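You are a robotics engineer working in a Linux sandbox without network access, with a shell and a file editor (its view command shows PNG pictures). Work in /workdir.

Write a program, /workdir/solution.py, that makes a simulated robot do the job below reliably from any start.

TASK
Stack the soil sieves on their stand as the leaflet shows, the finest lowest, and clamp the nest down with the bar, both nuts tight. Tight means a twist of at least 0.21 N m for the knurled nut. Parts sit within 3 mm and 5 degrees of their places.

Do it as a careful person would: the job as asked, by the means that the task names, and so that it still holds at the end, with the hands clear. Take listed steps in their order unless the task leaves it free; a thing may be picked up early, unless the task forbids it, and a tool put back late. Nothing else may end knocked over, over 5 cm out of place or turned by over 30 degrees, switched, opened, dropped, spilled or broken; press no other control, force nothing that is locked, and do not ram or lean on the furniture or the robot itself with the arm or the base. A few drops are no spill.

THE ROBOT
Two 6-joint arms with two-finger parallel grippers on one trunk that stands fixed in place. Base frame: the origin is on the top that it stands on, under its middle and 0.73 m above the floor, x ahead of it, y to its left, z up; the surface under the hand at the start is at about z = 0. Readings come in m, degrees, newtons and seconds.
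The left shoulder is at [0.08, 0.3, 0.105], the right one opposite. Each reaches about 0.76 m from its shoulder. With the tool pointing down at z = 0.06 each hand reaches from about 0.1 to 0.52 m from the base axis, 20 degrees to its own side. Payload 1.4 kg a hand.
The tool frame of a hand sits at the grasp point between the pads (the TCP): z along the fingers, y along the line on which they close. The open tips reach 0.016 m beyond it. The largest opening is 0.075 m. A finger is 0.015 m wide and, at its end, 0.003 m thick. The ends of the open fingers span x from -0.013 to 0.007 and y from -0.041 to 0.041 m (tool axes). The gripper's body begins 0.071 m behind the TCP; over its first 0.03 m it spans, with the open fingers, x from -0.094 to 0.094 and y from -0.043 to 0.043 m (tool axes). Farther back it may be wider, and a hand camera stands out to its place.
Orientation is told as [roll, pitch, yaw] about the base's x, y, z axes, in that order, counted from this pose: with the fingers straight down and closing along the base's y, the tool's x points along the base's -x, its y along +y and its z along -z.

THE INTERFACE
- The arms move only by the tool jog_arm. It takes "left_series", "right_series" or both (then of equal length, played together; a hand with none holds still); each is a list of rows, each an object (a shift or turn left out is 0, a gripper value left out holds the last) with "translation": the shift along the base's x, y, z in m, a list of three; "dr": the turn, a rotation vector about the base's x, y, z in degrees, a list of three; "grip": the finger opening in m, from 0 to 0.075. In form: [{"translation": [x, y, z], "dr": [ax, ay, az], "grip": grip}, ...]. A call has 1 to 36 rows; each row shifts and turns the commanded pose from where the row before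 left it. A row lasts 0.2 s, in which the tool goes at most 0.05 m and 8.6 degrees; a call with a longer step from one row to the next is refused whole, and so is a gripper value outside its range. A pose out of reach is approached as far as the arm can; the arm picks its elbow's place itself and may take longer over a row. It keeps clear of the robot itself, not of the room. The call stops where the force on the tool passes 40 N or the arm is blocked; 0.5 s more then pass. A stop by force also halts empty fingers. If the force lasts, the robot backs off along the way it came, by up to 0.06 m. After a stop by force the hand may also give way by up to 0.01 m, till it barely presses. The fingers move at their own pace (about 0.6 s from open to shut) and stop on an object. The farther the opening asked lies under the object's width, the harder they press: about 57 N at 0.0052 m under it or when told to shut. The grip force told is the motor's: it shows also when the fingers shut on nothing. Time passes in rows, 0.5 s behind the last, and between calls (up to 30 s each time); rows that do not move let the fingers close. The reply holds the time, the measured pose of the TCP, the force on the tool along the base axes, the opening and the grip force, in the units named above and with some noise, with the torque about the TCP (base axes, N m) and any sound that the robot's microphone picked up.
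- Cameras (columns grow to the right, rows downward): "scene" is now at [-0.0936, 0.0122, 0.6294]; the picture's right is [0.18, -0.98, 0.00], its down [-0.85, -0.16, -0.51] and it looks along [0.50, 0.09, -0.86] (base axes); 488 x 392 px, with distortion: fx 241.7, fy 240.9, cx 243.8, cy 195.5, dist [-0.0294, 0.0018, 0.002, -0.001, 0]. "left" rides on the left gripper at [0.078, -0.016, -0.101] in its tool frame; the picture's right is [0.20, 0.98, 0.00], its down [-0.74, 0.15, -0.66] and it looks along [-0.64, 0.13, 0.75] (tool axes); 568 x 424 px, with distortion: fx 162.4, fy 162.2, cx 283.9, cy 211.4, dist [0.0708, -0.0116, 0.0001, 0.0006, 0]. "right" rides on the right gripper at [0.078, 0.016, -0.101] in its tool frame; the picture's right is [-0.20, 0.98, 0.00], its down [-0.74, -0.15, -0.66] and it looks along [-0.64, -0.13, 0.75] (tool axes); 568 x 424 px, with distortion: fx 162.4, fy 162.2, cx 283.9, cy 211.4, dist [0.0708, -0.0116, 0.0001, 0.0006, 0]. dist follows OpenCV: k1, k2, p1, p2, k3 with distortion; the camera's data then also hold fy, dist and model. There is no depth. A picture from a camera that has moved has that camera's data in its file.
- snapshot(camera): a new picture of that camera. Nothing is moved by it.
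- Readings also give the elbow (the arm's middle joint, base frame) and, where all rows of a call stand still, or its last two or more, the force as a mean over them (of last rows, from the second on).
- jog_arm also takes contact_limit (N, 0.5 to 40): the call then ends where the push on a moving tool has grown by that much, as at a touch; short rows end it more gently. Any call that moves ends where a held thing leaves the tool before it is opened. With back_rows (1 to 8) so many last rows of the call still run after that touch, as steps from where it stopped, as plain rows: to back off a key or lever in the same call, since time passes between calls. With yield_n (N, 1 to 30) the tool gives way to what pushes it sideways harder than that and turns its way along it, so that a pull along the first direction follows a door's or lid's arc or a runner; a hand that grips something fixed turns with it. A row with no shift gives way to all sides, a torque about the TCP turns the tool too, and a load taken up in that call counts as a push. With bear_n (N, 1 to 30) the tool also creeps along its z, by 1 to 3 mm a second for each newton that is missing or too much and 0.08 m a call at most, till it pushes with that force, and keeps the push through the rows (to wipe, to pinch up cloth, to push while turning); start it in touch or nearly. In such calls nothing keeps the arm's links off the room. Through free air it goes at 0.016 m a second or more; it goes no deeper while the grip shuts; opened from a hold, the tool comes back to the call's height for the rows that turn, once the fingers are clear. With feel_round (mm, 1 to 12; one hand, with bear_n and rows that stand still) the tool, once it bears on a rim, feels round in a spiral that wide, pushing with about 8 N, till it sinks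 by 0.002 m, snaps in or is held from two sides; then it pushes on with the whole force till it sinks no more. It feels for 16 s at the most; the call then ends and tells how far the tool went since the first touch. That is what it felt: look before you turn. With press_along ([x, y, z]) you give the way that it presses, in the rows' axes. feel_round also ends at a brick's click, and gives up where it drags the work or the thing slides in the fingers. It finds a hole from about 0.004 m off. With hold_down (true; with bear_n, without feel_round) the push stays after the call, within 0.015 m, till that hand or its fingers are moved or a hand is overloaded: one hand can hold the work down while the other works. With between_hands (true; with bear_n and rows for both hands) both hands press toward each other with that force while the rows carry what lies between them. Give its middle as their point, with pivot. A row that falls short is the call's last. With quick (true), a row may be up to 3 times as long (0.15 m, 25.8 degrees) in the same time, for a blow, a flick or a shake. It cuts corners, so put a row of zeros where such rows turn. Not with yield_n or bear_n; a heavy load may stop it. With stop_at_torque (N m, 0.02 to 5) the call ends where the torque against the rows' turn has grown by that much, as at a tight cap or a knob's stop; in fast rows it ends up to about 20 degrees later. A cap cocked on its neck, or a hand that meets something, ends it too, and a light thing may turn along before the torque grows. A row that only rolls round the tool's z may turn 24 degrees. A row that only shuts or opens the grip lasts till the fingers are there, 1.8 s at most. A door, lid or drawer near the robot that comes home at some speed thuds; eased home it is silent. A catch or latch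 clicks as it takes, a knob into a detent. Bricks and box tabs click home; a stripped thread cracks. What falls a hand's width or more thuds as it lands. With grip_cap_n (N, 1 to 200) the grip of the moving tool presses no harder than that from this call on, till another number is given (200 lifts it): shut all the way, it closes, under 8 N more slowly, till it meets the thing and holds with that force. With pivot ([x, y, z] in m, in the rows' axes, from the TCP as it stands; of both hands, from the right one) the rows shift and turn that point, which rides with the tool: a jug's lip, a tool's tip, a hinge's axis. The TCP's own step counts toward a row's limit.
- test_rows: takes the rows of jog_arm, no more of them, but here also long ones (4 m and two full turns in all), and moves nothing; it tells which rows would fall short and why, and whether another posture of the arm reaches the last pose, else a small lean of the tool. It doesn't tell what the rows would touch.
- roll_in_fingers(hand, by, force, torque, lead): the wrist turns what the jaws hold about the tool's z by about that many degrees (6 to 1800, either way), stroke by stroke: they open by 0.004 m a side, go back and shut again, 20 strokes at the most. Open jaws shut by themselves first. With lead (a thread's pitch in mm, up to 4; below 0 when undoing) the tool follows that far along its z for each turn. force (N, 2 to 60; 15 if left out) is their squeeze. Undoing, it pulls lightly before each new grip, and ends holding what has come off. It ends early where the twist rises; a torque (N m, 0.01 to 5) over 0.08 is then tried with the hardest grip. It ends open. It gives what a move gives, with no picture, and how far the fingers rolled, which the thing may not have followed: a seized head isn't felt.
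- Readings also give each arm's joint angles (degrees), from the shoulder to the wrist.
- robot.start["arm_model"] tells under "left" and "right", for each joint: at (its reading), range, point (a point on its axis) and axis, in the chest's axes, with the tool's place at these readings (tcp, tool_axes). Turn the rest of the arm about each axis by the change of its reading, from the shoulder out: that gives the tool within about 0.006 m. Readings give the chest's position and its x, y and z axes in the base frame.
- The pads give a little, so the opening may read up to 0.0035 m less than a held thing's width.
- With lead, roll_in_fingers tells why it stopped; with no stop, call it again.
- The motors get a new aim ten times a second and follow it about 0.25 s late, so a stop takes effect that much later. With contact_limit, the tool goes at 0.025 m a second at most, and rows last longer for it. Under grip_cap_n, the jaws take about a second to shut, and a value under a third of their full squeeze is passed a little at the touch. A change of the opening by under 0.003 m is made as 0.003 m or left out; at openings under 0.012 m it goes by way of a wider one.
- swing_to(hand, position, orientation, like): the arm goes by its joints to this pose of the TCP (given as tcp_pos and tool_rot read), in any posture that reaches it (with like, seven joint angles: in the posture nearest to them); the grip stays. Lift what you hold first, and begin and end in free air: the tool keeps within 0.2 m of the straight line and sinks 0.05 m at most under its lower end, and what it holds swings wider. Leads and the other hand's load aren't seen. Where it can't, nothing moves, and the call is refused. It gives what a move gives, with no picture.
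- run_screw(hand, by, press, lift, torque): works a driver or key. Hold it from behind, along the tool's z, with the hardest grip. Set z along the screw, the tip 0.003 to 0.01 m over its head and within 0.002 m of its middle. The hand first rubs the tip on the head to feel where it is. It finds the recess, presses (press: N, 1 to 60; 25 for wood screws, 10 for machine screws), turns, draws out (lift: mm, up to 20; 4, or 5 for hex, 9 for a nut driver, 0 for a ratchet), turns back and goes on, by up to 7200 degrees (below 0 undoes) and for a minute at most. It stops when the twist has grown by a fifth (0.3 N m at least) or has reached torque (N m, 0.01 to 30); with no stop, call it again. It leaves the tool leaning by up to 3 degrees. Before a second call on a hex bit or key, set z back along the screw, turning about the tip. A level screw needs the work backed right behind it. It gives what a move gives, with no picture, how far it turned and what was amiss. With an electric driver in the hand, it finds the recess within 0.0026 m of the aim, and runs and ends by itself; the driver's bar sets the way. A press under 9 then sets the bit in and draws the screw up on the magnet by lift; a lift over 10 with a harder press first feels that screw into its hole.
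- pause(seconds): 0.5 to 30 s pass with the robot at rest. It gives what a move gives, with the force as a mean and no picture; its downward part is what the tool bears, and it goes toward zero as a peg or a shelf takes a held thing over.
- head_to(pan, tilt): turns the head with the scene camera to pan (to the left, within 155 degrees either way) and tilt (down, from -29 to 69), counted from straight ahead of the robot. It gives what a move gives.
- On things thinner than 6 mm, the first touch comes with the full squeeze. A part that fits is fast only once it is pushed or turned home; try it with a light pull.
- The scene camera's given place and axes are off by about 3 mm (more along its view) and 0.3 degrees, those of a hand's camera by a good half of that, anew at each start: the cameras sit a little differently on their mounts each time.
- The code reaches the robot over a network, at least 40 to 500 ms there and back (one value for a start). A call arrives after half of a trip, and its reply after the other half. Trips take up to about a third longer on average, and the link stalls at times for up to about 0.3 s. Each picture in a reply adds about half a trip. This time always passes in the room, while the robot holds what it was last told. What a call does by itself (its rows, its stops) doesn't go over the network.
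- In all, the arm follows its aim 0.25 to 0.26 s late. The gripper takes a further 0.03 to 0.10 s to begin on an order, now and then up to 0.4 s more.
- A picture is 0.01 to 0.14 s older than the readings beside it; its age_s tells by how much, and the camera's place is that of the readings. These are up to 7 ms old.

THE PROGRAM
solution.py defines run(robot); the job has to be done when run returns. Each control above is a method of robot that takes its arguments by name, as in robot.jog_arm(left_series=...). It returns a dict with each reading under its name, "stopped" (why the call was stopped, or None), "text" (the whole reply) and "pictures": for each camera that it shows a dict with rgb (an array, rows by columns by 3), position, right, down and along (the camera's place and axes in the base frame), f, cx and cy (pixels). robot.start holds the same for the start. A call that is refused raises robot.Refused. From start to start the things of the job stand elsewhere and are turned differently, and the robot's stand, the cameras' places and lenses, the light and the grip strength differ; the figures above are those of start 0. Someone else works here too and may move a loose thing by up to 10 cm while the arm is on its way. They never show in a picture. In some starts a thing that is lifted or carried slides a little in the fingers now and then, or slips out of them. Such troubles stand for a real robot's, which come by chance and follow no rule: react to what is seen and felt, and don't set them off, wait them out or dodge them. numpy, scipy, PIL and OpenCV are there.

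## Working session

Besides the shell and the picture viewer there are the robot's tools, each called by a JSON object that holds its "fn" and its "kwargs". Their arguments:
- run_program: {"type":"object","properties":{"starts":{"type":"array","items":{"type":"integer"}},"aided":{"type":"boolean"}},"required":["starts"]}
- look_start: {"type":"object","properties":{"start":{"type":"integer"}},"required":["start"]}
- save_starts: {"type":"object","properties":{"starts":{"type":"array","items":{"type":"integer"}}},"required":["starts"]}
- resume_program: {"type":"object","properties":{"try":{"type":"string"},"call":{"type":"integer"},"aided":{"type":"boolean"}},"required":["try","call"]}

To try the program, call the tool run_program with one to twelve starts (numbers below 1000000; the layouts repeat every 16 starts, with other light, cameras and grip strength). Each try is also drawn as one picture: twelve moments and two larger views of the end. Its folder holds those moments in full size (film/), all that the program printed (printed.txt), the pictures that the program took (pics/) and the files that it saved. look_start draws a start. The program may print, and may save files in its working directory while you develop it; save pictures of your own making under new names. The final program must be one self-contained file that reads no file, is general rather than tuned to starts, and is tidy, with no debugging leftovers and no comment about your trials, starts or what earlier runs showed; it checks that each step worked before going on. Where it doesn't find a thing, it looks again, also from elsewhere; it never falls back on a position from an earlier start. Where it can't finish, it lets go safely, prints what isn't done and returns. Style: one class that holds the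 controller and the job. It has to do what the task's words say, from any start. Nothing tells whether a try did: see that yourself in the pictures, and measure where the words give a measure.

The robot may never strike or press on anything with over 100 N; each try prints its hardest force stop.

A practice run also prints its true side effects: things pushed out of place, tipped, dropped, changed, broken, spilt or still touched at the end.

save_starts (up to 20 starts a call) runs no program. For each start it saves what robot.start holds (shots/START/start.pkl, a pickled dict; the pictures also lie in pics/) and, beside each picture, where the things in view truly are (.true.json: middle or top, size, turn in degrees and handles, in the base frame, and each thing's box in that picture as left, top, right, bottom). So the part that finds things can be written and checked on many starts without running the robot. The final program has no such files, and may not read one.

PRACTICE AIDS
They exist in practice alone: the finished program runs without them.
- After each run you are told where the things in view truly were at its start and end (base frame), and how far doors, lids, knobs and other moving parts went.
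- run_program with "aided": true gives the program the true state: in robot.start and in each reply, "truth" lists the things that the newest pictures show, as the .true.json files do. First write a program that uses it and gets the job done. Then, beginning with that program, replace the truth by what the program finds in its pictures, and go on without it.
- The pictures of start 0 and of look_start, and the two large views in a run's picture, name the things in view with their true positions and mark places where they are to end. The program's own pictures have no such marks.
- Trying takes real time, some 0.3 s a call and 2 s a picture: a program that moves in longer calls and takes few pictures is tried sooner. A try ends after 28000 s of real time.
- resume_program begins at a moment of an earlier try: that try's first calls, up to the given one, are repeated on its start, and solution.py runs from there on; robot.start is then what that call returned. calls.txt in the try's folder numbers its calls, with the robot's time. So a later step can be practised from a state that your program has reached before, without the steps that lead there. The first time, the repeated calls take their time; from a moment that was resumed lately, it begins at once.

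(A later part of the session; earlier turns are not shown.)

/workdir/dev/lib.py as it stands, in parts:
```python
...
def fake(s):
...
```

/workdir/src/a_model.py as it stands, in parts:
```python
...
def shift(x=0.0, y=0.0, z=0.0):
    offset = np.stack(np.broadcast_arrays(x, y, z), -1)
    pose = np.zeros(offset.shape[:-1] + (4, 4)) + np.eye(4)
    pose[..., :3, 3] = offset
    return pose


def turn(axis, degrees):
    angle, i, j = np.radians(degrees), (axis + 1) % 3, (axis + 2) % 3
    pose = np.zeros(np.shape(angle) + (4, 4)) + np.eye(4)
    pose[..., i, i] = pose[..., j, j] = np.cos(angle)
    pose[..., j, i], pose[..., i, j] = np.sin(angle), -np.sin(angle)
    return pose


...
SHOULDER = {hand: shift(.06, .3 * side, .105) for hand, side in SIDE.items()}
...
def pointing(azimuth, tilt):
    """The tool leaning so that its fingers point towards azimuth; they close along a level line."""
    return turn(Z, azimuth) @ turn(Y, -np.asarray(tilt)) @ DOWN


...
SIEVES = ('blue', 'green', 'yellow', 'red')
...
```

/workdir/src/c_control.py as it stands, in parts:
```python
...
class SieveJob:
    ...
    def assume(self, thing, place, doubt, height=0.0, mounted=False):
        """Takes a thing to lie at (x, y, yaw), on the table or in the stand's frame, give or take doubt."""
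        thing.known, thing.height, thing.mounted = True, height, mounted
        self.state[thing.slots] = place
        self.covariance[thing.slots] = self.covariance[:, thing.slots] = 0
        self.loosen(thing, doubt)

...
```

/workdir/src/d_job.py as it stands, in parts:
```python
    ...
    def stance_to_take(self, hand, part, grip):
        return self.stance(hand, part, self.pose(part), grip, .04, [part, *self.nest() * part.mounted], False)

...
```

```bash
cd /workdir; cat runs/025_start6/out.txt | grep -v MARK| cut -c1-220 | head -150
```

```text
  #238 jog_ r 1 t383.0 [0.3863, -0.0848, 0.2152] F [-3.1, -3.8, -3.5] T [0.05, 0.03, 0.02] w 0.0483 0.1   
  #239 jog_ r 16 t386.8 [0.3945, -0.0914, 0.2118] F [-0.7, -0.1, 0.1] T [0.01, -0.05, -0.03] w 0.0483 0.0   
  #240 jog_ r 1 t387.8 [0.3938, -0.092, 0.2114] F [-5.1, -1.4, 0.4] T [0.1, -0.16, -0.04] w 0.0301 54.3   
  #241 jog_ r 16 t391.6 [0.3889, -0.087, 0.2153] F [-3.4, -4.6, -2.6] T [0.02, -0.1, 0.06] w 0.0301 54.3   {'stop_at_torque': 0.3}
    [([0.39, -0.096, 0.196], -37.0, 0)] [0.39, -0.018, 0.096] 90.0 az -24.4
  #243 jog_ r 1 t392.7 [0.3889, -0.0868, 0.2154] F [0.8, -0.9, 0.2] T [0.03, 0.0, 0.08] w 0.0483 0.1   
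  #244 jog_ r 16 t396.5 [0.3943, -0.0922, 0.2092] F [1.9, 1.6, 2.4] T [-0.07, -0.01, -0.06] w 0.0483 0.1   
  #245 jog_ r 1 t397.6 [0.3929, -0.0917, 0.2092] F [3.4, 1.4, 4.5] T [-0.11, 0.12, 0.05] w 0.0308 54.0   
  #246 jog_ r 16 t401.4 [0.3881, -0.0864, 0.2129] F [0.6, 2.0, 2.6] T [0.0, 0.07, 0.08] w 0.0308 53.9   {'stop_at_torque': 0.3}
    [([0.39, -0.096, 0.196], -150.0, 0)] [0.39, -0.018, 0.096] 90.0 az -25.0
  #248 jog_ r 1 t402.5 [0.389, -0.0866, 0.2131] F [-3.2, -3.6, -3.1] T [0.02, 0.03, 0.0] w 0.0478 0.0   
  #249 jog_ r 16 t406.3 [0.3945, -0.092, 0.2108] F [-4.5, -1.3, -4.6] T [0.0, -0.06, 0.01] w 0.0478 0.0   
  #250 jog_ r 1 t407.3 [0.3937, -0.0916, 0.2104] F [-4.1, -1.5, 0.2] T [0.14, -0.52, -0.05] w 0.0311 53.6   
  #251 jog_ r 16 t411.2 [0.3889, -0.0866, 0.2145] F [-1.9, -2.9, -0.2] T [-0.26, 0.35, 0.05] w 0.0311 54.2   {'stop_at_torque': 0.3}
    [([0.39, -0.096, 0.195], 96.0, 0)] [0.39, -0.018, 0.096] 90.0 az -24.3
  #253 jog_ r 1 t412.4 [0.3898, -0.0869, 0.2133] F [-3.0, -3.6, -2.7] T [0.01, 0.01, 0.01] w 0.0481 0.1   
  #254 jog_ r 16 t416.2 [0.3932, -0.092, 0.2079] F [4.0, 3.3, 4.2] T [-0.01, 0.01, -0.01] w 0.0481 0.0   
  #255 jog_ r 1 t417.2 [0.3936, -0.0924, 0.2074] F [1.1, 1.4, -0.9] T [-0.1, 0.0, 0.0] w 0.0308 54.1   
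  #256 jog_ r 16 t421.0 [0.3883, -0.0856, 0.2115] F [-3.0, -4.3, -6.3] T [0.18, -0.19, 0.06] w 0.0308 54.3   {'stop_at_torque': 0.3}
    [([0.39, -0.096, 0.195], -19.0, 0)] [0.39, -0.018, 0.096] 90.0 az -24.8
  #258 jog_ r 1 t422.1 [0.3886, -0.0852, 0.213] F [-1.9, -1.8, -2.5] T [0.0, -0.04, -0.01] w 0.0478 0.1   
  #259 jog_ r 16 t426.0 [0.3933, -0.0923, 0.2087] F [2.3, 0.5, 1.4] T [-0.03, -0.01, -0.04] w 0.0478 0.2   
  #260 jog_ r 1 t427.5 [0.3936, -0.0927, 0.209] F [-5.0, -1.2, -0.6] T [-0.02, -0.08, -0.09] w 0.0304 54.1   
  #261 jog_ r 16 t431.3 [0.3877, -0.0858, 0.2132] F [-1.8, -2.9, 0.1] T [-0.03, -0.02, 0.04] w 0.0304 54.5   {'stop_at_torque': 0.3}
    [([0.39, -0.096, 0.195], -132.0, 0)] [0.39, -0.018, 0.096] 90.0 az -24.3
  #263 jog_ r 1 t432.5 [0.3875, -0.0868, 0.2125] F [0.9, 1.6, 1.4] T [-0.02, 0.0, 0.0] w 0.0483 0.0   
  #264 jog_ r 16 t436.3 [0.3935, -0.0911, 0.2079] F [1.9, 0.5, 1.5] T [0.01, -0.02, -0.02] w 0.0483 0.1   
  #265 jog_ r 1 t437.3 [0.3936, -0.0903, 0.2082] F [-4.8, -2.1, 0.2] T [0.16, -0.45, -0.06] w 0.0304 53.9   
  #266 jog_ r 16 t441.2 [0.3891, -0.0863, 0.212] F [-1.3, -4.3, -4.7] T [0.06, -0.06, 0.1] w 0.0304 53.9   {'stop_at_torque': 0.3}
    [([0.39, -0.096, 0.194], 113.0, 0)] [0.39, -0.018, 0.096] 90.0 az -24.9
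  #268 jog_ r 1 t442.4 [0.3891, -0.0856, 0.2122] F [1.4, 0.9, 0.9] T [0.02, 0.0, 0.02] w 0.0483 0.1   
  #269 jog_ r 16 t446.2 [0.3934, -0.0922, 0.2084] F [-4.5, -1.6, -3.3] T [0.0, -0.03, -0.06] w 0.0483 0.1   
  #270 jog_ r 1 t447.7 [0.3929, -0.0912, 0.2088] F [4.2, 2.5, 5.0] T [-0.08, 0.18, 0.02] w 0.0308 53.7   
  #271 jog_ r 16 t451.5 [0.3888, -0.0869, 0.2123] F [-2.3, -2.5, -1.8] T [-0.13, 0.0, 0.05] w 0.0308 54.1   {'stop_at_torque': 0.3}
    [([0.39, -0.096, 0.194], -1.0, 0)] [0.39, -0.018, 0.096] 90.0 az -24.3
  #273 jog_ r 1 t452.7 [0.3874, -0.0878, 0.21] F [3.0, 4.3, 3.8] T [-0.04, 0.07, -0.04] w 0.0478 0.0   
  #274 jog_ r 16 t456.6 [0.3946, -0.0915, 0.2087] F [-5.3, -2.1, -3.6] T [-0.01, -0.05, -0.05] w 0.0478 0.0   
  #275 jog_ r 1 t457.6 [0.3937, -0.0913, 0.2089] F [-3.3, -1.6, -0.4] T [0.01, -0.05, -0.04] w 0.0311 54.2   
  #276 jog_ r 16 t461.4 [0.3885, -0.086, 0.2129] F [-1.8, -3.1, -1.4] T [0.06, 0.16, 0.04] w 0.0311 53.5   {'stop_at_torque': 0.3}
    [([0.39, -0.096, 0.193], -116.0, 0)] [0.39, -0.018, 0.096] 90.0 az -24.6
  #278 jog_ r 1 t462.6 [0.3882, -0.0863, 0.213] F [-3.0, -3.3, -3.5] T [0.06, -0.02, 0.06] w 0.0481 0.0   
  #279 jog_ r 16 t466.6 [0.3931, -0.0917, 0.2072] F [-5.2, -2.4, -3.4] T [0.03, -0.01, 0.04] w 0.0481 0.2   
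  #280 jog_ r 1 t467.6 [0.3933, -0.0919, 0.2068] F [-6.0, -2.9, -0.1] T [0.21, -0.41, -0.07] w 0.0311 53.7   
  #281 jog_ r 16 t471.4 [0.3881, -0.0861, 0.2108] F [-2.2, -2.6, -3.0] T [-0.05, -0.04, 0.08] w 0.0311 53.8   {'stop_at_torque': 0.3}
    [([0.39, -0.096, 0.193], 128.0, 0)] [0.39, -0.018, 0.096] 90.0 az -24.6
  #283 jog_ r 1 t472.6 [0.3883, -0.0864, 0.211] F [0.1, 0.3, 0.8] T [-0.02, 0.01, 0.03] w 0.0481 0.0   
  #284 jog_ r 16 t476.4 [0.3946, -0.0924, 0.2063] F [-3.4, -1.1, -2.9] T [-0.01, -0.03, -0.08] w 0.0481 0.0   
  #285 jog_ r 1 t477.4 [0.3932, -0.092, 0.2054] F [-1.5, -1.2, -0.5] T [0.0, 0.02, 0.04] w 0.0306 54.2   
  #286 jog_ r 16 t481.2 [0.388, -0.0856, 0.2095] F [-3.6, -4.5, -2.9] T [0.27, -0.2, -0.01] w 0.0306 52.7   {'stop_at_torque': 0.3}
    [([0.39, -0.096, 0.193], 13.0, 0)] [0.39, -0.018, 0.096] 90.0 az -25.0
  #288 jog_ r 1 t482.3 [0.3882, -0.0859, 0.2097] F [-0.3, -2.0, -1.6] T [0.02, 0.03, -0.01] w 0.0476 0.2   
  #289 jog_ r 16 t486.1 [0.3927, -0.0926, 0.2066] F [5.0, 2.3, 2.3] T [-0.05, 0.03, -0.01] w 0.0476 0.1   
  #290 jog_ r 1 t487.6 [0.3935, -0.0921, 0.2068] F [-4.3, -0.9, -0.6] T [0.13, -0.27, -0.03] w 0.0301 53.9   
  #291 jog_ r 16 t491.5 [0.3878, -0.0855, 0.2105] F [-2.6, -4.5, -5.2] T [0.22, -0.04, 0.04] w 0.0301 54.3   {'stop_at_torque': 0.3}
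    [([0.39, -0.096, 0.192], -102.0, 0)] [0.39, -0.018, 0.096] 90.0 az -25.1
  #293 jog_ r 1 t492.6 [0.3877, -0.0856, 0.2107] F [-0.2, -1.4, -1.3] T [0.03, 0.05, -0.03] w 0.0483 0.1   
  #294 jog_ r 16 t496.4 [0.3948, -0.0922, 0.2069] F [-4.2, -2.3, -3.5] T [-0.01, -0.06, -0.03] w 0.0483 0.1   
  #295 jog_ r 1 t497.5 [0.3928, -0.0912, 0.2063] F [-0.1, 0.0, -0.9] T [-0.05, 0.31, 0.04] w 0.0304 53.9   
  #296 jog_ r 16 t501.3 [0.3884, -0.0864, 0.21] F [-3.5, -3.1, -4.5] T [0.22, -0.21, 0.05] w 0.0304 54.3   {'stop_at_torque': 0.3}
    [([0.39, -0.096, 0.192], 144.0, 0)] [0.39, -0.018, 0.096] 90.0 az -24.5
  #298 jog_ r 1 t502.5 [0.3889, -0.0861, 0.2103] F [-2.0, -2.5, -2.3] T [0.03, 0.02, 0.03] w 0.0483 0.1   
  #299 jog_ r 16 t506.3 [0.3941, -0.092, 0.2064] F [-5.6, -1.1, -2.8] T [-0.03, -0.09, -0.04] w 0.0483 0.1   
  #300 jog_ r 1 t507.8 [0.3937, -0.0923, 0.2059] F [1.4, 0.5, 3.1] T [-0.15, 0.07, -0.08] w 0.0308 54.3   
  #301 jog_ r 16 t511.6 [0.3884, -0.0863, 0.2096] F [-4.4, -4.0, -5.9] T [0.26, -0.51, 0.11] w 0.0308 53.8   {'stop_at_torque': 0.3}
    [([0.39, -0.096, 0.191], 29.0, 0)] [0.39, -0.018, 0.096] 90.0 az -25.0
  #303 jog_ r 1 t512.8 [0.3883, -0.0867, 0.2099] F [-0.6, -1.7, 0.4] T [0.01, 0.01, 0.0] w 0.0478 0.1   
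  #304 jog_ r 16 t516.6 [0.3951, -0.0922, 0.2044] F [-4.6, -2.2, -3.8] T [-0.04, -0.07, -0.06] w 0.0478 0.1   
  #305 jog_ r 1 t517.6 [0.3936, -0.0924, 0.2043] F [-4.8, -1.3, -0.5] T [-0.04, -0.03, -0.05] w 0.0311 53.9   
  #306 jog_ r 16 t521.4 [0.3877, -0.0857, 0.2086] F [-1.6, -3.1, -1.0] T [0.09, -0.01, 0.07] w 0.0311 53.3   {'stop_at_torque': 0.3}
    [([0.39, -0.096, 0.191], -88.0, 0)] [0.39, -0.018, 0.096] 90.0 az -24.2
  #308 jog_ r 1 t522.6 [0.3881, -0.0866, 0.2081] F [2.9, 2.1, 3.0] T [0.02, 0.03, 0.02] w 0.0481 0.1   
  #309 jog_ r 16 t526.4 [0.3944, -0.0917, 0.2058] F [-3.9, -1.3, -2.8] T [-0.02, -0.02, 0.0] w 0.0481 0.1   
  #310 jog_ r 1 t527.4 [0.3932, -0.0915, 0.2056] F [1.3, 1.0, 2.9] T [-0.18, 0.27, -0.03] w 0.0311 54.3   
  #311 jog_ r 16 t531.2 [0.3891, -0.0871, 0.2093] F [-4.3, -4.1, -2.9] T [0.12, -0.25, 0.08] w 0.0311 54.2   {'stop_at_torque': 0.3}
    [([0.39, -0.096, 0.191], 158.0, 0)] [0.39, -0.018, 0.096] 90.0 az -24.7
  #313 jog_ r 1 t532.4 [0.3888, -0.0873, 0.2086] F [1.7, 0.9, 2.2] T [0.02, 0.04, 0.04] w 0.0481 0.0   
  #314 jog_ r 16 t536.2 [0.3951, -0.0917, 0.2056] F [-4.9, -2.4, -3.2] T [0.0, -0.07, -0.06] w 0.0481 0.1   
  #315 jog_ r 1 t537.9 [0.3933, -0.0914, 0.2055] F [-2.5, -1.7, -0.3] T [-0.03, 0.23, -0.02] w 0.0306 53.8   
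  #316 jog_ r 16 t541.7 [0.3882, -0.0862, 0.2097] F [-0.4, -0.3, 1.9] T [0.18, 0.06, 0.08] w 0.0306 53.9   {'stop_at_torque': 0.3}
    [([0.39, -0.096, 0.19], 47.0, 0)] [0.39, -0.018, 0.096] 90.0 az -24.2
  #318 jog_ r 1 t543.0 [0.3887, -0.0859, 0.2085] F [-3.1, -2.1, -3.7] T [0.05, 0.01, 0.04] w 0.0485 0.0   
  #319 jog_ r 16 t546.9 [0.3938, -0.0921, 0.2044] F [-4.2, -1.2, -2.8] T [0.01, -0.04, -0.01] w 0.0485 0.1   
  #320 jog_ r 1 t548.8 [0.3933, -0.0915, 0.2034] F [-4.3, -0.7, 0.0] T [0.05, -0.1, -0.05] w 0.0301 53.7   
  #321 jog_ r 16 t552.6 [0.388, -0.0857, 0.2073] F [-2.7, -4.6, -3.6] T [0.36, -0.01, 0.06] w 0.0301 54.5   {'stop_at_torque': 0.3}
    [([0.39, -0.096, 0.19], -68.0, 0)] [0.39, -0.018, 0.096] 90.0 az -24.9
  #323 jog_ r 1 t553.8 [0.3871, -0.0871, 0.2077] F [-0.9, -1.1, -0.4] T [-0.01, 0.05, -0.01] w 0.0483 0.1   
  #324 jog_ r 16 t557.6 [0.3943, -0.0916, 0.2045] F [-4.6, -1.8, -1.7] T [0.01, -0.01, 0.03] w 0.0483 0.1   
  #325 jog_ r 1 t558.6 [0.3935, -0.0918, 0.2039] F [-1.6, -0.7, 0.0] T [0.16, -0.35, -0.04] w 0.0306 54.4   
  #326 jog_ r 16 t562.4 [0.3885, -0.0859, 0.2076] F [-3.5, -4.6, -3.6] T [0.28, -0.06, 0.04] w 0.0306 53.9   {'stop_at_torque': 0.3}
    [([0.39, -0.096, 0.189], 176.0, 0)] [0.39, -0.018, 0.096] 90.0 az -25.1
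  #328 jog_ r 1 t563.6 [0.3889, -0.0862, 0.2077] F [0.2, 0.0, 1.0] T [0.04, 0.05, 0.01] w 0.0476 0.0   
  #329 jog_ r 16 t567.4 [0.3944, -0.0913, 0.203] F [-4.2, -2.0, -3.6] T [0.01, -0.07, -0.05] w 0.0476 0.0   
  #330 jog_ r 1 t568.4 [0.3936, -0.0911, 0.203] F [-3.5, -1.6, 0.3] T [-0.06, -0.03, 0.05] w 0.0308 53.7   
  #331 jog_ r 16 t572.2 [0.3893, -0.0866, 0.2073] F [-3.7, -3.4, -2.4] T [0.16, -0.2, 0.1] w 0.0308 54.1   {'stop_at_torque': 0.3}
    [([0.39, -0.096, 0.189], 60.0, 0)] [0.39, -0.018, 0.096] 90.0 az -24.7
  #333 jog_ r 1 t573.4 [0.3892, -0.0878, 0.2068] F [1.4, 1.1, 4.2] T [0.05, 0.02, 0.06] w 0.0478 0.1   
  #334 jog_ r 16 t577.2 [0.3942, -0.091, 0.2028] F [-3.8, -1.7, -3.7] T [-0.01, -0.02, -0.01] w 0.0478 0.1   
  #335 jog_ r 1 t578.2 [0.3933, -0.091, 0.2032] F [2.1, 2.1, 3.7] T [-0.18, 0.29, -0.03] w 0.0311 54.3   
  #336 jog_ r 16 t582.0 [0.389, -0.0863, 0.207] F [-1.1, -1.9, -0.9] T [-0.17, 0.36, 0.01] w 0.0311 53.6   {'stop_at_torque': 0.3}
    [([0.39, -0.096, 0.189], -53.0, 0)] [0.39, -0.018, 0.096] 90.0 az -24.0
  #338 jog_ r 1 t583.2 [0.3893, -0.0862, 0.207] F [-2.0, -2.2, -1.1] T [0.04, -0.04, -0.02] w 0.0481 0.1   
  #339 jog_ r 16 t587.0 [0.3949, -0.092, 0.2022] F [-4.9, -0.8, -3.7] T [0.01, -0.03, -0.04] w 0.0481 0.1   
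  #340 jog_ r 1 t588.5 [0.3932, -0.0911, 0.2012] F [-5.4, -2.3, -0.2] T [0.26, -0.45, -0.01] w 0.0306 53.3   
  #341 jog_ r 16 t595.5 [0.388, -0.0856, 0.2054] F [-0.6, -5.2, -0.6] T [0.33, 0.2, 0.15] w 0.0306 53.9   {'stop_at_torque': 0.3}
    [([0.39, -0.096, 0.188], -167.0, 0)] [0.39, -0.018, 0.096] 90.0 az -24.4
  #343 jog_ r 1 t596.6 [0.386, -0.0909, 0.2062] F [-0.8, -3.0, 0.3] T [0.11, 0.05, 0.06] w 0.0476 0.0   
  #344 jog_ r 16 t600.5 [0.3949, -0.0899, 0.2026] F [-4.2, -0.8, -3.1] T [-0.03, -0.06, -0.03] w 0.0476 0.0   
  #345 jog_ r 1 t602.1 [0.3939, -0.0899, 0.2027] F [-6.5, -1.7, 0.0] T [0.26, -0.65, -0.01] w 0.0301 53.7   
  #346 jog_ r 16 t605.9 [0.3902, -0.0866, 0.2067] F [-1.6, -4.6, -2.6] T [0.13, 0.13, 0.05] w 0.0301 53.5   {'stop_at_torque': 0.3}
    [([0.39, -0.096, 0.188], 79.0, 0)] [0.39, -0.018, 0.096] 90.0 az -25.0
  #348 jog_ r 1 t607.1 [0.3903, -0.0862, 0.2065] F [-2.3, -3.4, -2.8] T [0.05, -0.04, 0.01] w 0.0481 0.1   
  #349 jog_ r 16 t610.9 [0.3937, -0.0908, 0.202] F [-4.4, -0.7, -3.3] T [-0.04, 0.0, -0.06] w 0.0481 0.1   
  #350 jog_ r 1 t611.9 [0.3932, -0.0903, 0.2014] F [3.8, 1.5, 5.6] T [-0.11, 0.17, 0.02] w 0.0306 54.3   
  #351 jog_ r 16 t617.3 [0.3891, -0.0861, 0.2053] F [-1.3, -4.2, -2.7] T [0.01, 0.21, 0.15] w 0.0306 54.3   {'stop_at_torque': 0.3}
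    [([0.39, -0.096, 0.188], -35.0, 0)] [0.39, -0.018, 0.096] 90.0 az -24.1
  #353 jog_ r 1 t618.5 [0.3869, -0.0905, 0.2061] F [-2.6, -3.1, -1.0] T [-0.09, 0.06, 0.04] w 0.0483 0.1   
  #354 jog_ r 16 t622.3 [0.3948, -0.0894, 0.2017] F [-3.5, -0.2, -2.0] T [0.0, -0.02, -0.03] w 0.0485 0.1   
  #355 jog_ r 1 t623.3 [0.3938, -0.0893, 0.2012] F [-4.2, -1.5, 1.1] T [0.09, -0.54, -0.04] w 0.0311 54.1   
  #356 jog_ r 16 t628.7 [0.3904, -0.0864, 0.2056] F [-1.6, -6.4, -5.2] T [0.43, -0.27, 0.08] w 0.0311 54.4   {'stop_at_torque': 0.3}
    [([0.39, -0.096, 0.187], -148.0, 0)] [0.39, -0.018, 0.096] 90.0 az -25.1
  #358 jog_ r 1 t629.9 [0.3884, -0.0897, 0.2062] F [-1.5, -3.0, -2.0] T [-0.09, 0.01, 0.01] w 0.0478 0.0   
  #359 jog_ r 16 t633.7 [0.395, -0.0887, 0.2003] F [-4.8, -1.7, -2.9] T [-0.01, 0.01, -0.01] w 0.0481 0.1   
  #360 jog_ r 1 t634.7 [0.3934, -0.0883, 0.1999] F [2.2, 0.5, 0.5] T [-0.1, 0.15, 0.0] w 0.0311 53.9   
  #361 jog_ r 16 t637.0 [0.3927, -0.0876, 0.2029] F [-3.9, -2.6, -5.2] T [0.28, -0.37, -0.13] w 0.0311 53.4 stopped in row 6 (right hand): the torque grew by the amount asked; th  {'stop_at_torque': 0.3}
    [([0.39, -0.096, 0.187], 177.0, 0)] [0.39, -0.018, 0.096] 90.0 az 53.2
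time_s: 637.0
left_tcp_pos: [0.2859, 0.3014, 0.4533]
left_tool_rot: [-0.2, -80.7, 1.5]
left_force: [-0.4, 1.1, -0.4]
left_torque: [-0.01, 0.01, 0.02]
left_gripper_width: 0.0598
left_finger_force: 0.1
left_joint angles: [1.8, -35.7, 0.0, 80.5, 54.5, 93.0, 0.5]
left_elbow: [-0.074, 0.3041, 0.319]
right_tcp_pos: [0.3927, -0.0876, 0.2029]
right_tool_rot: [-4.3, -30.5, 56.2]
right_force: [-3.9, -2.6, -5.2]
right_torque: [0.28, -0.37, -0.13]
right_gripper_width: 0.0311
right_finger_force: 53.4
right_joint angles: [31.4, 10.4, 0.0, 77.8, 62.0, 81.7, -21.4]
right_elbow: [0.1181, -0.2651, 0.3648]
right joints allow a turn about the tool's z of: [140.0, -90.0]
chest position: [0.0, 0.0001, 0.1051]
chest axes: [[1.0, 0.0, 0.0], [0.0, 1.0, 0.0], [0.0, 0.0, 1.0]]
head pan, tilt: [-0.1, 55.9]
stopped in row 6 (right hand): the torque grew by the amount asked; the commanded pose is now the measured one
left [ 0.3  0.4  0.  -0.8 -1.4 -0.7] [0.  0.2 0.1 0.2 0.2 0. ] [-1.   0.4  0.7] base [ -6.1   0.3  -0.5   1.  -17.3   1.4] sd [0.5 0.3 0.5 0.2 0.1 0.2] [0.6 0.6 0.9]
right [-0.6  0.4 -0.5  3.3  3.8 -1.5] [0.  0.3 0.3 0.4 0.6 0. ] [-1.6  0.8  1.2] base [ 11.4  -8.1  -2.5  -8.8 -13.2  -3.2] sd [0.5 0.3 0.5 0.2 0.1 0.2] [0.6 0.6 1. ]
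leaflet True [ 0.5255 -0.0524  0.    ] -0.2 [0.0041 0.0042 1.237 ]
```

```bash
cd /workdir; cat > dev/t.py <<'E'
exec(open('/workdir/dev/lib.py').read())
for s in range(16):
    j=fake(s);t=j.things['bar'];x,y,yaw=j.state[t.slots];sh=SHOULDER['left'][:3,3]
    print(s,'bar',j.state[t.slots].round(2),'dist %.2f'%np.hypot(x-sh[0],y-sh[1]),'rel %.0f'%((yaw-np.degrees(np.arctan2(y-sh[1],x-sh[0]))+90)%180-90),'stand',j.state[j.stand.slots].round(2),'nuts',j.state[j.things['nut 1'].slots][:2].round(2),j.state[j.things['nut 2'].slots][:2].round(2))
    if s in(7,1,6,9,11):
      for n in ('pan',*SIEVES,'lid'): j.assume(j.things[n],(0,0,0),.001,j.things[n].handling.seat,True)
      for off in(0,-.03,-.06):
        for skew in (0,10,20):
            o=''
            for side in (0,8,16):
              for tilt in range(0,52,8):
                m=max(j.stance_to_take('left',t,shift(off,0,.0185)@turn(Z,a*skew)@turn(X,b*side)@pointing(0,tilt))[0] for a in(-1,1) for b in(-1,1));o+='.' if m<0 else str(min(9,int(m*5)))
              o+=' '
            print('   ',off,skew,o)
E
OMP_NUM_THREADS=1 python3 dev/t.py; ls -la --time-style=full-iso runs/006_start*/printed.txt runs/006_start*/pics | head -30
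```

```text
0 bar [   0.5     0.52 -153.  ] dist 0.49 rel 1 stand [  0.38   0.07 110.  ] nuts [ 0.62 -0.27] [ 0.39 -0.4 ]
1 bar [   0.21    0.13 -177.  ] dist 0.23 rel 52 stand [ 0.38 -0.08 99.  ] nuts [ 0.41 -0.54] [ 0.45 -0.45]
    0 0 9999995 9999995 9999996 
    0 10 9999995 9999996 9999996 
    0 20 9999995 9999996 9999996 
    -0.03 0 9999995 9999995 9999996 
    -0.03 10 9999995 9999995 9999996 
    -0.03 20 9999995 9999996 9999995 
    -0.06 0 9999885 9999995 9999996 
    -0.06 10 9999995 9999995 9999996 
    -0.06 20 9999995 9999996 9999995 
2 bar [   0.52    0.39 -161.  ] dist 0.47 rel 8 stand [   0.28   -0.01 -176.  ] nuts [ 0.33 -0.37] [ 0.53 -0.21]
3 bar [   0.58    0.34 -148.  ] dist 0.52 rel 27 stand [ 0.25 -0.03  9.  ] nuts [ 0.3  -0.49] [ 0.39 -0.3 ]
4 bar [  0.53   0.29 -29.  ] dist 0.47 rel -28 stand [ 0.36 -0.12 11.  ] nuts [ 0.29 -0.47] [ 0.35 -0.53]
5 bar [0.41 0.53 9.  ] dist 0.42 rel -25 stand [  0.3    0.04 -17.  ] nuts [ 0.53 -0.45] [ 0.33 -0.42]
6 bar [ 0.47  0.36 87.  ] dist 0.41 rel 78 stand [ 0.39 -0.02 90.  ] nuts [ 0.5  -0.35] [ 0.43 -0.36]
    0 0 9999995 9999995 9999996 
    0 10 9999995 9999995 9999996 
    0 20 9999995 9999996 9999996 
    -0.03 0 9999995 9999995 9999996 
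    -0.03 10 9999995 9999995 9999996 
    -0.03 20 9999995 9999995 9999996 
    -0.06 0 9999995 9999995 9999996 
    -0.06 10 9999995 9999995 9999996 
    -0.06 20 9999995 9999995 9999996 
7 bar [  0.59   0.59 130.  ] dist 0.60 rel -79 stand [ 0.25  0.18 17.  ] nuts [ 0.37 -0.14] [ 0.61 -0.16]
    0 0 ....... ....... ....... 
    0 10 ....... ....... .....3. 
    0 20 ....... ....... ....58. 
    -0.03 0 ....... ....... ....... 
    -0.03 10 ....... ....... ....... 
    -0.03 20 ....... ....... ....78. 
    -0.06 0 ....... ....... ....... 
    -0.06 10 ....... ....... ....... 
    -0.06 20 ....... ....... ....75. 
8 bar [ 0.59  0.33 59.  ] dist 0.53 rel 56 stand [  0.26   0.   168.  ] nuts [ 0.41 -0.42] [ 0.38 -0.52]
9 bar [  0.51   0.31 177.  ] dist 0.45 rel -4 stand [ 0.38 -0.02  9.  ] nuts [ 0.51 -0.33] [ 0.55 -0.26]
    0 0 .999995 .999996 .999996 
    0 10 .999995 6999996 5999996 
    0 20 .999995 6999996 8999996 
    -0.03 0 9999995 9999996 9999996 
    -0.03 10 9999995 9999996 9999996 
    -0.03 20 9999995 9999996 9999996 
    -0.06 0 9999995 9999996 9999996 
    -0.06 10 9999995 9999996 9999996 
    -0.06 20 9999995 9999996 9999996 
10 bar [  0.53   0.44 -25.  ] dist 0.49 rel -42 stand [  0.36   0.01 -18.  ] nuts [ 0.14 -0.08] [ 0.44 -0.38]
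11 bar [  0.54   0.39 -69.  ] dist 0.48 rel -79 stand [ 0.35 -0.03 81.  ] nuts [ 0.49 -0.32] [ 0.61 -0.31]
    0 0 6467884 999999. 999998. 
    0 10 7489995 9999995 999998. 
    0 20 6599995 9999995 9999986 
    -0.03 0 5567761 999999. 999998. 
    -0.03 10 6689995 9999993 999998. 
    -0.03 20 7699995 9999995 9999985 
    -0.06 0 56641.. 99986.. 999965. 
    -0.06 10 768987. 999998. 999998. 
    -0.06 20 8699995 999999. 999998. 
12 bar [ 0.56  0.5  50.  ] dist 0.54 rel 28 stand [   0.34    0.07 -167.  ] nuts [ 0.38 -0.1 ] [ 0.5  -0.37]
13 bar [   0.53    0.46 -176.  ] dist 0.50 rel -15 stand [ 0.32  0.05 87.  ] nuts [ 0.39 -0.27] [ 0.4 -0.4]
14 bar [  0.53   0.27 164.  ] dist 0.47 rel -12 stand [ 0.33 -0.12 -7.  ] nuts [ 0.61 -0.36] [ 0.16 -0.4 ]
15 bar [ 0.37  0.28 76.  ] dist 0.31 rel 79 stand [   0.39   -0.11 -106.  ] nuts [ 0.36 -0.31] [ 0.42 -0.5 ]
-rw-r--r-- 1 agent agent 5284 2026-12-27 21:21:51.919864219 +0000 runs/006_start13/printed.txt
-rw-r--r-- 1 agent agent 5296 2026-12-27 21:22:01.007864551 +0000 runs/006_start2/printed.txt
-rw-r--r-- 1 agent agent 5281 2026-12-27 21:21:44.915863963 +0000 runs/006_start9/printed.txt

runs/006_start13/pics:
total 20148
drwxr-xr-x 2 agent agent   4096 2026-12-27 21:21:51.914960893 +0000 .
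drwxr-xr-x 4 agent agent   4096 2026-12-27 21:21:58.003864441 +0000 ..
-rw-r--r-- 1 agent agent    277 1970-01-01 00:00:00.000000000 +0000 000_left.json
-rw-r--r-- 1 agent agent 319488 1970-01-01 00:00:00.000000000 +0000 000_left.png
-rw-r--r-- 1 agent agent    278 1970-01-01 00:00:00.000000000 +0000 000_right.json
-rw-r--r-- 1 agent agent 349550 1970-01-01 00:00:00.000000000 +0000 000_right.png
-rw-r--r-- 1 agent agent    275 1970-01-01 00:00:00.000000000 +0000 000_scene.json
-rw-r--r-- 1 agent agent 240049 1970-01-01 00:00:00.000000000 +0000 000_scene.png
-rw-r--r-- 1 agent agent    274 1970-01-01 00:00:00.000000000 +0000 003_left.json
-rw-r--r-- 1 agent agent 333805 1970-01-01 00:00:00.000000000 +0000 003_left.png
-rw-r--r-- 1 agent agent    277 1970-01-01 00:00:00.000000000 +0000 006_left.json
-rw-r--r-- 1 agent agent 329182 1970-01-01 00:00:00.000000000 +0000 006_left.png
-rw-r--r-- 1 agent agent    277 1970-01-01 00:00:00.000000000 +0000 008_left.json
-rw-r--r-- 1 agent agent 324122 1970-01-01 00:00:00.000000000 +0000 008_left.png
-rw-r--r-- 1 agent agent    277 1970-01-01 00:00:00.000000000 +0000 011_left.json
-rw-r--r-- 1 agent agent 326664 1970-01-01 00:00:00.000000000 +0000 011_left.png
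-rw-r--r-- 1 agent agent    278 1970-01-01 00:00:00.000000000 +0000 013_left.json
-rw-r--r-- 1 agent agent 325116 1970-01-01 00:00:00.000000000 +0000 013_left.png
-rw-r--r-- 1 agent agent    276 1970-01-01 00:00:00.000000000 +0000 015_left.json
-rw-r--r-- 1 agent agent 323688 1970-01-01 00:00:00.000000000 +0000 015_left.png
-rw-r--r-- 1 agent agent    276 1970-01-01 00:00:00.000000000 +0000 018_left.json
-rw-r--r-- 1 agent agent 331087 1970-01-01 00:00:00.000000000 +0000 018_left.png
-rw-r--r-- 1 agent agent    277 1970-01-01 00:00:00.000000000 +0000 020_left.json
-rw-r--r-- 1 agent agent 325176 1970-01-01 00:00:00.000000000 +0000 020_left.png
```

```bash
cd /workdir; ls; ls src dev runs; wc -l src/*.py; cat dev/mk.sh; cat dev/tail.py
```

```text
__pycache__
dev
pics
runs
shots
solution.py
src
start0
dev:
a.png
ba.py
base.py
cal.pkl
cal.py
cal2.py
cal3.py
det.py
fing.py
fing2.py
fric.py
hand.png
hand.py
kin0.py
lay.py
leaf.png
leaf.py
lib.py
m_parts.py
m_stand.py
mk.sh
plan.py
rewatch.py
s1.py
scene0.png
scene1.png
scene2.png
scene3.png
sheet.png
sheet.py
show.py
t.py
tail.py
vis.py
vis0.py
zoom.py

runs:
002_start6
003_start6
004_start6
005_start6
006_start13
006_start2
006_start9
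007_start6
009_start6
010_start6
011_start6
012_start6
013_start6
014_start6
015_start6
016_start6
017_start6
018_start6
019_start6
020_start6
021_start6
022_start6
023_start6
024_start6
025_start6

src:
a_model.py
b_vision.py
c_control.py
d_job.py
  278 src/a_model.py
  275 src/b_vision.py
  380 src/c_control.py
  122 src/d_job.py
 1055 total
#!/bin/bash
# usage: mk.sh  (final)  |  mk.sh script.py (development build)
cd /workdir
if [ -n "$1" ]; then cat src/[a-d]_*.py dev/tail.py $1 > solution.py; else cat src/[a-e]_*.py > solution.py; fi
python3 -m py_compile solution.py && wc -l solution.py

# ================= development wrapper
import sys,pickle,time,traceback
np.set_printoptions(precision=4,suppress=True,linewidth=170)
class Proxy:
    def __init__(s,r): s.r=r;s.start=r.start;s.Refused=r.Refused;s.log=[('start',{},r.start)];s.truth={};s.n=0;s.note(r.start)
    def note(s,o):
        for t in o.get('truth',[]): s.truth.setdefault(t['name'],[]).append(t)
    def __getattr__(s,name):
        def f(**k):
            s.n+=1;o=getattr(s.r,name)(**k);s.log.append((name,k,o));s.note(o)
            if name!='snapshot':
                h='left' if 'left_series' in k or k.get('hand')=='left' else 'right'
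                ex=[(a,b) for a,b in o.items() if 'of reach' in a or 'sound' in a or 'feel' in a]
                print('  #%d %s %s %d t%.1f'%(s.n,name[:4],h[0],len(k.get(h+'_series',[])),o['time_s']),o[h+'_tcp_pos'],'F',o[h+'_force'],'T',o[h+'_torque'],'w',o[h+'_gripper_width'],o[h+'_finger_force'],(o['stopped'] or '')[:70],ex or '',{a:b for a,b in k.items() if 'series' not in a} or '')
            return o
        return f
FITS=[]
_fit=fit
def fit(view,faces,guess,cov,others=()):
    f=_fit(view,faces,guess,cov,others);e=f and outline(view,faces,f.pose,others)
    FITS.append(dict(n=view.n,f=f and vars(f),guess=guess,px=e and e.pixels,cov=cov));return f
class Dev(SieveJob):
    def look(s,c):
        v=super().look(c);v.n=s.robot.n;s.robot.log[-1][2]['hidden']=np.packbits(v.hidden);s.robot.log[-1][2]['last']=s.now;return v
    def tell(s,tag,v,name,r):
        F=FITS[-1];F['name']=tag+' '+name;f=F['f'];F['eye']=s.eye(v)
        print('  @%d %s %s %s %s'%(v.n,v.camera[0],tag,name,r),f and 'sc %.2f ev %d su %.1f d %s'%(f['score'],f['evidence'],f['surprise'],(gap(f['pose'],F['guess'])*([1e3]*3+[57.3]*3)).round(1)),end=' ')
    def sight(s,v,t):
        r=super().sight(v,t)
        if r is not None: s.tell('sight',v,t.name,r);print(s.state[t.slots])
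        return r
    def watch(s,v):
        r=super().watch(v);s.tell('watch',v,s.loads[v.camera].thing.name,r);H=s.hold(v.camera);print((H[:3,3]*1e3).round(1),'lean %.1f'%lean(s.tool(v.camera)@H));return r
    def route(s,h,g,o):
        t=time.time();p=super().route(h,g,o);print('  route',h,len(p),'%.1fs'%(time.time()-t),'room %.3f'%min(s.clearance(h,np.linspace(a,b,30)).min() for a,b in zip(p,p[1:])));return p
    def choose(s,t):
        t0=time.time();r=super().choose(t);print('CHOOSE',t.name,'%.2f'%r[0],r[1],'tilt %.0f'%(180-lean(r[2])),r[2][:3,3],'%.1fs'%(time.time()-t0));return r
    def mark(s,tag):
        d={k:v for k,v in vars(s).items() if k!='robot'};pickle.dump(d,open('ck_%d.pkl'%s.robot.n,'wb'));print('== MARK',tag,s.robot.n,'real %.0f'%(time.time()-T0),[(v[-1]['centre'],v[-1]['tilt']) for k,v in s.robot.truth.items() if tag in k or 'stand' in k])
    def load(s,path):
        vars(s).update(pickle.load(open(path,'rb')));s.robot.n=int(path.split('_')[-1][:-4])
        if 'aims' not in vars(s): s.aims={h:s.reading(h) for h in SIDE}
        for t in s.things.values(): t.kind=KINDS[t.name.split()[0]];t.handling=HANDLING.get(t.name.split()[0])
    def report(s):
        sd=np.sqrt(np.diag(s.covariance))
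        for h in SIDE: x=s.state[SLOTS[h]];print(h,x[:6].round(1),x[12:18].round(1),(x[18:21]*1e3).round(1),'base',(x[24:]*1e3).round(1),'sd',sd[SLOTS[h]][:6].round(1),(sd[SLOTS[h]][18:21]*1e3).round(1))
        for t in s.things.values(): print(t.name,t.known,s.pose(t)[:3,3],'%.1f'%heading(s.pose(t)),sd[t.slots])
def run(robot):
    global T0
    T0=time.time();out=sys.stdout;sys.stdout=open('out.txt','w');p=Proxy(robot)
    try:
        j=Dev.__new__(Dev);j.robot=p
        try: script(j,p)
        except Exception: print(traceback.format_exc());print(traceback.format_exc()[-600:],file=out)
        j.report()
    finally:
        pickle.dump(dict(log=p.log,fits=FITS,n0=p.n-len(p.log)+1),open('log.pkl','wb'));sys.stdout.close();sys.stdout=out;print('real %.0f s, %d calls'%(time.time()-T0,p.n))
```

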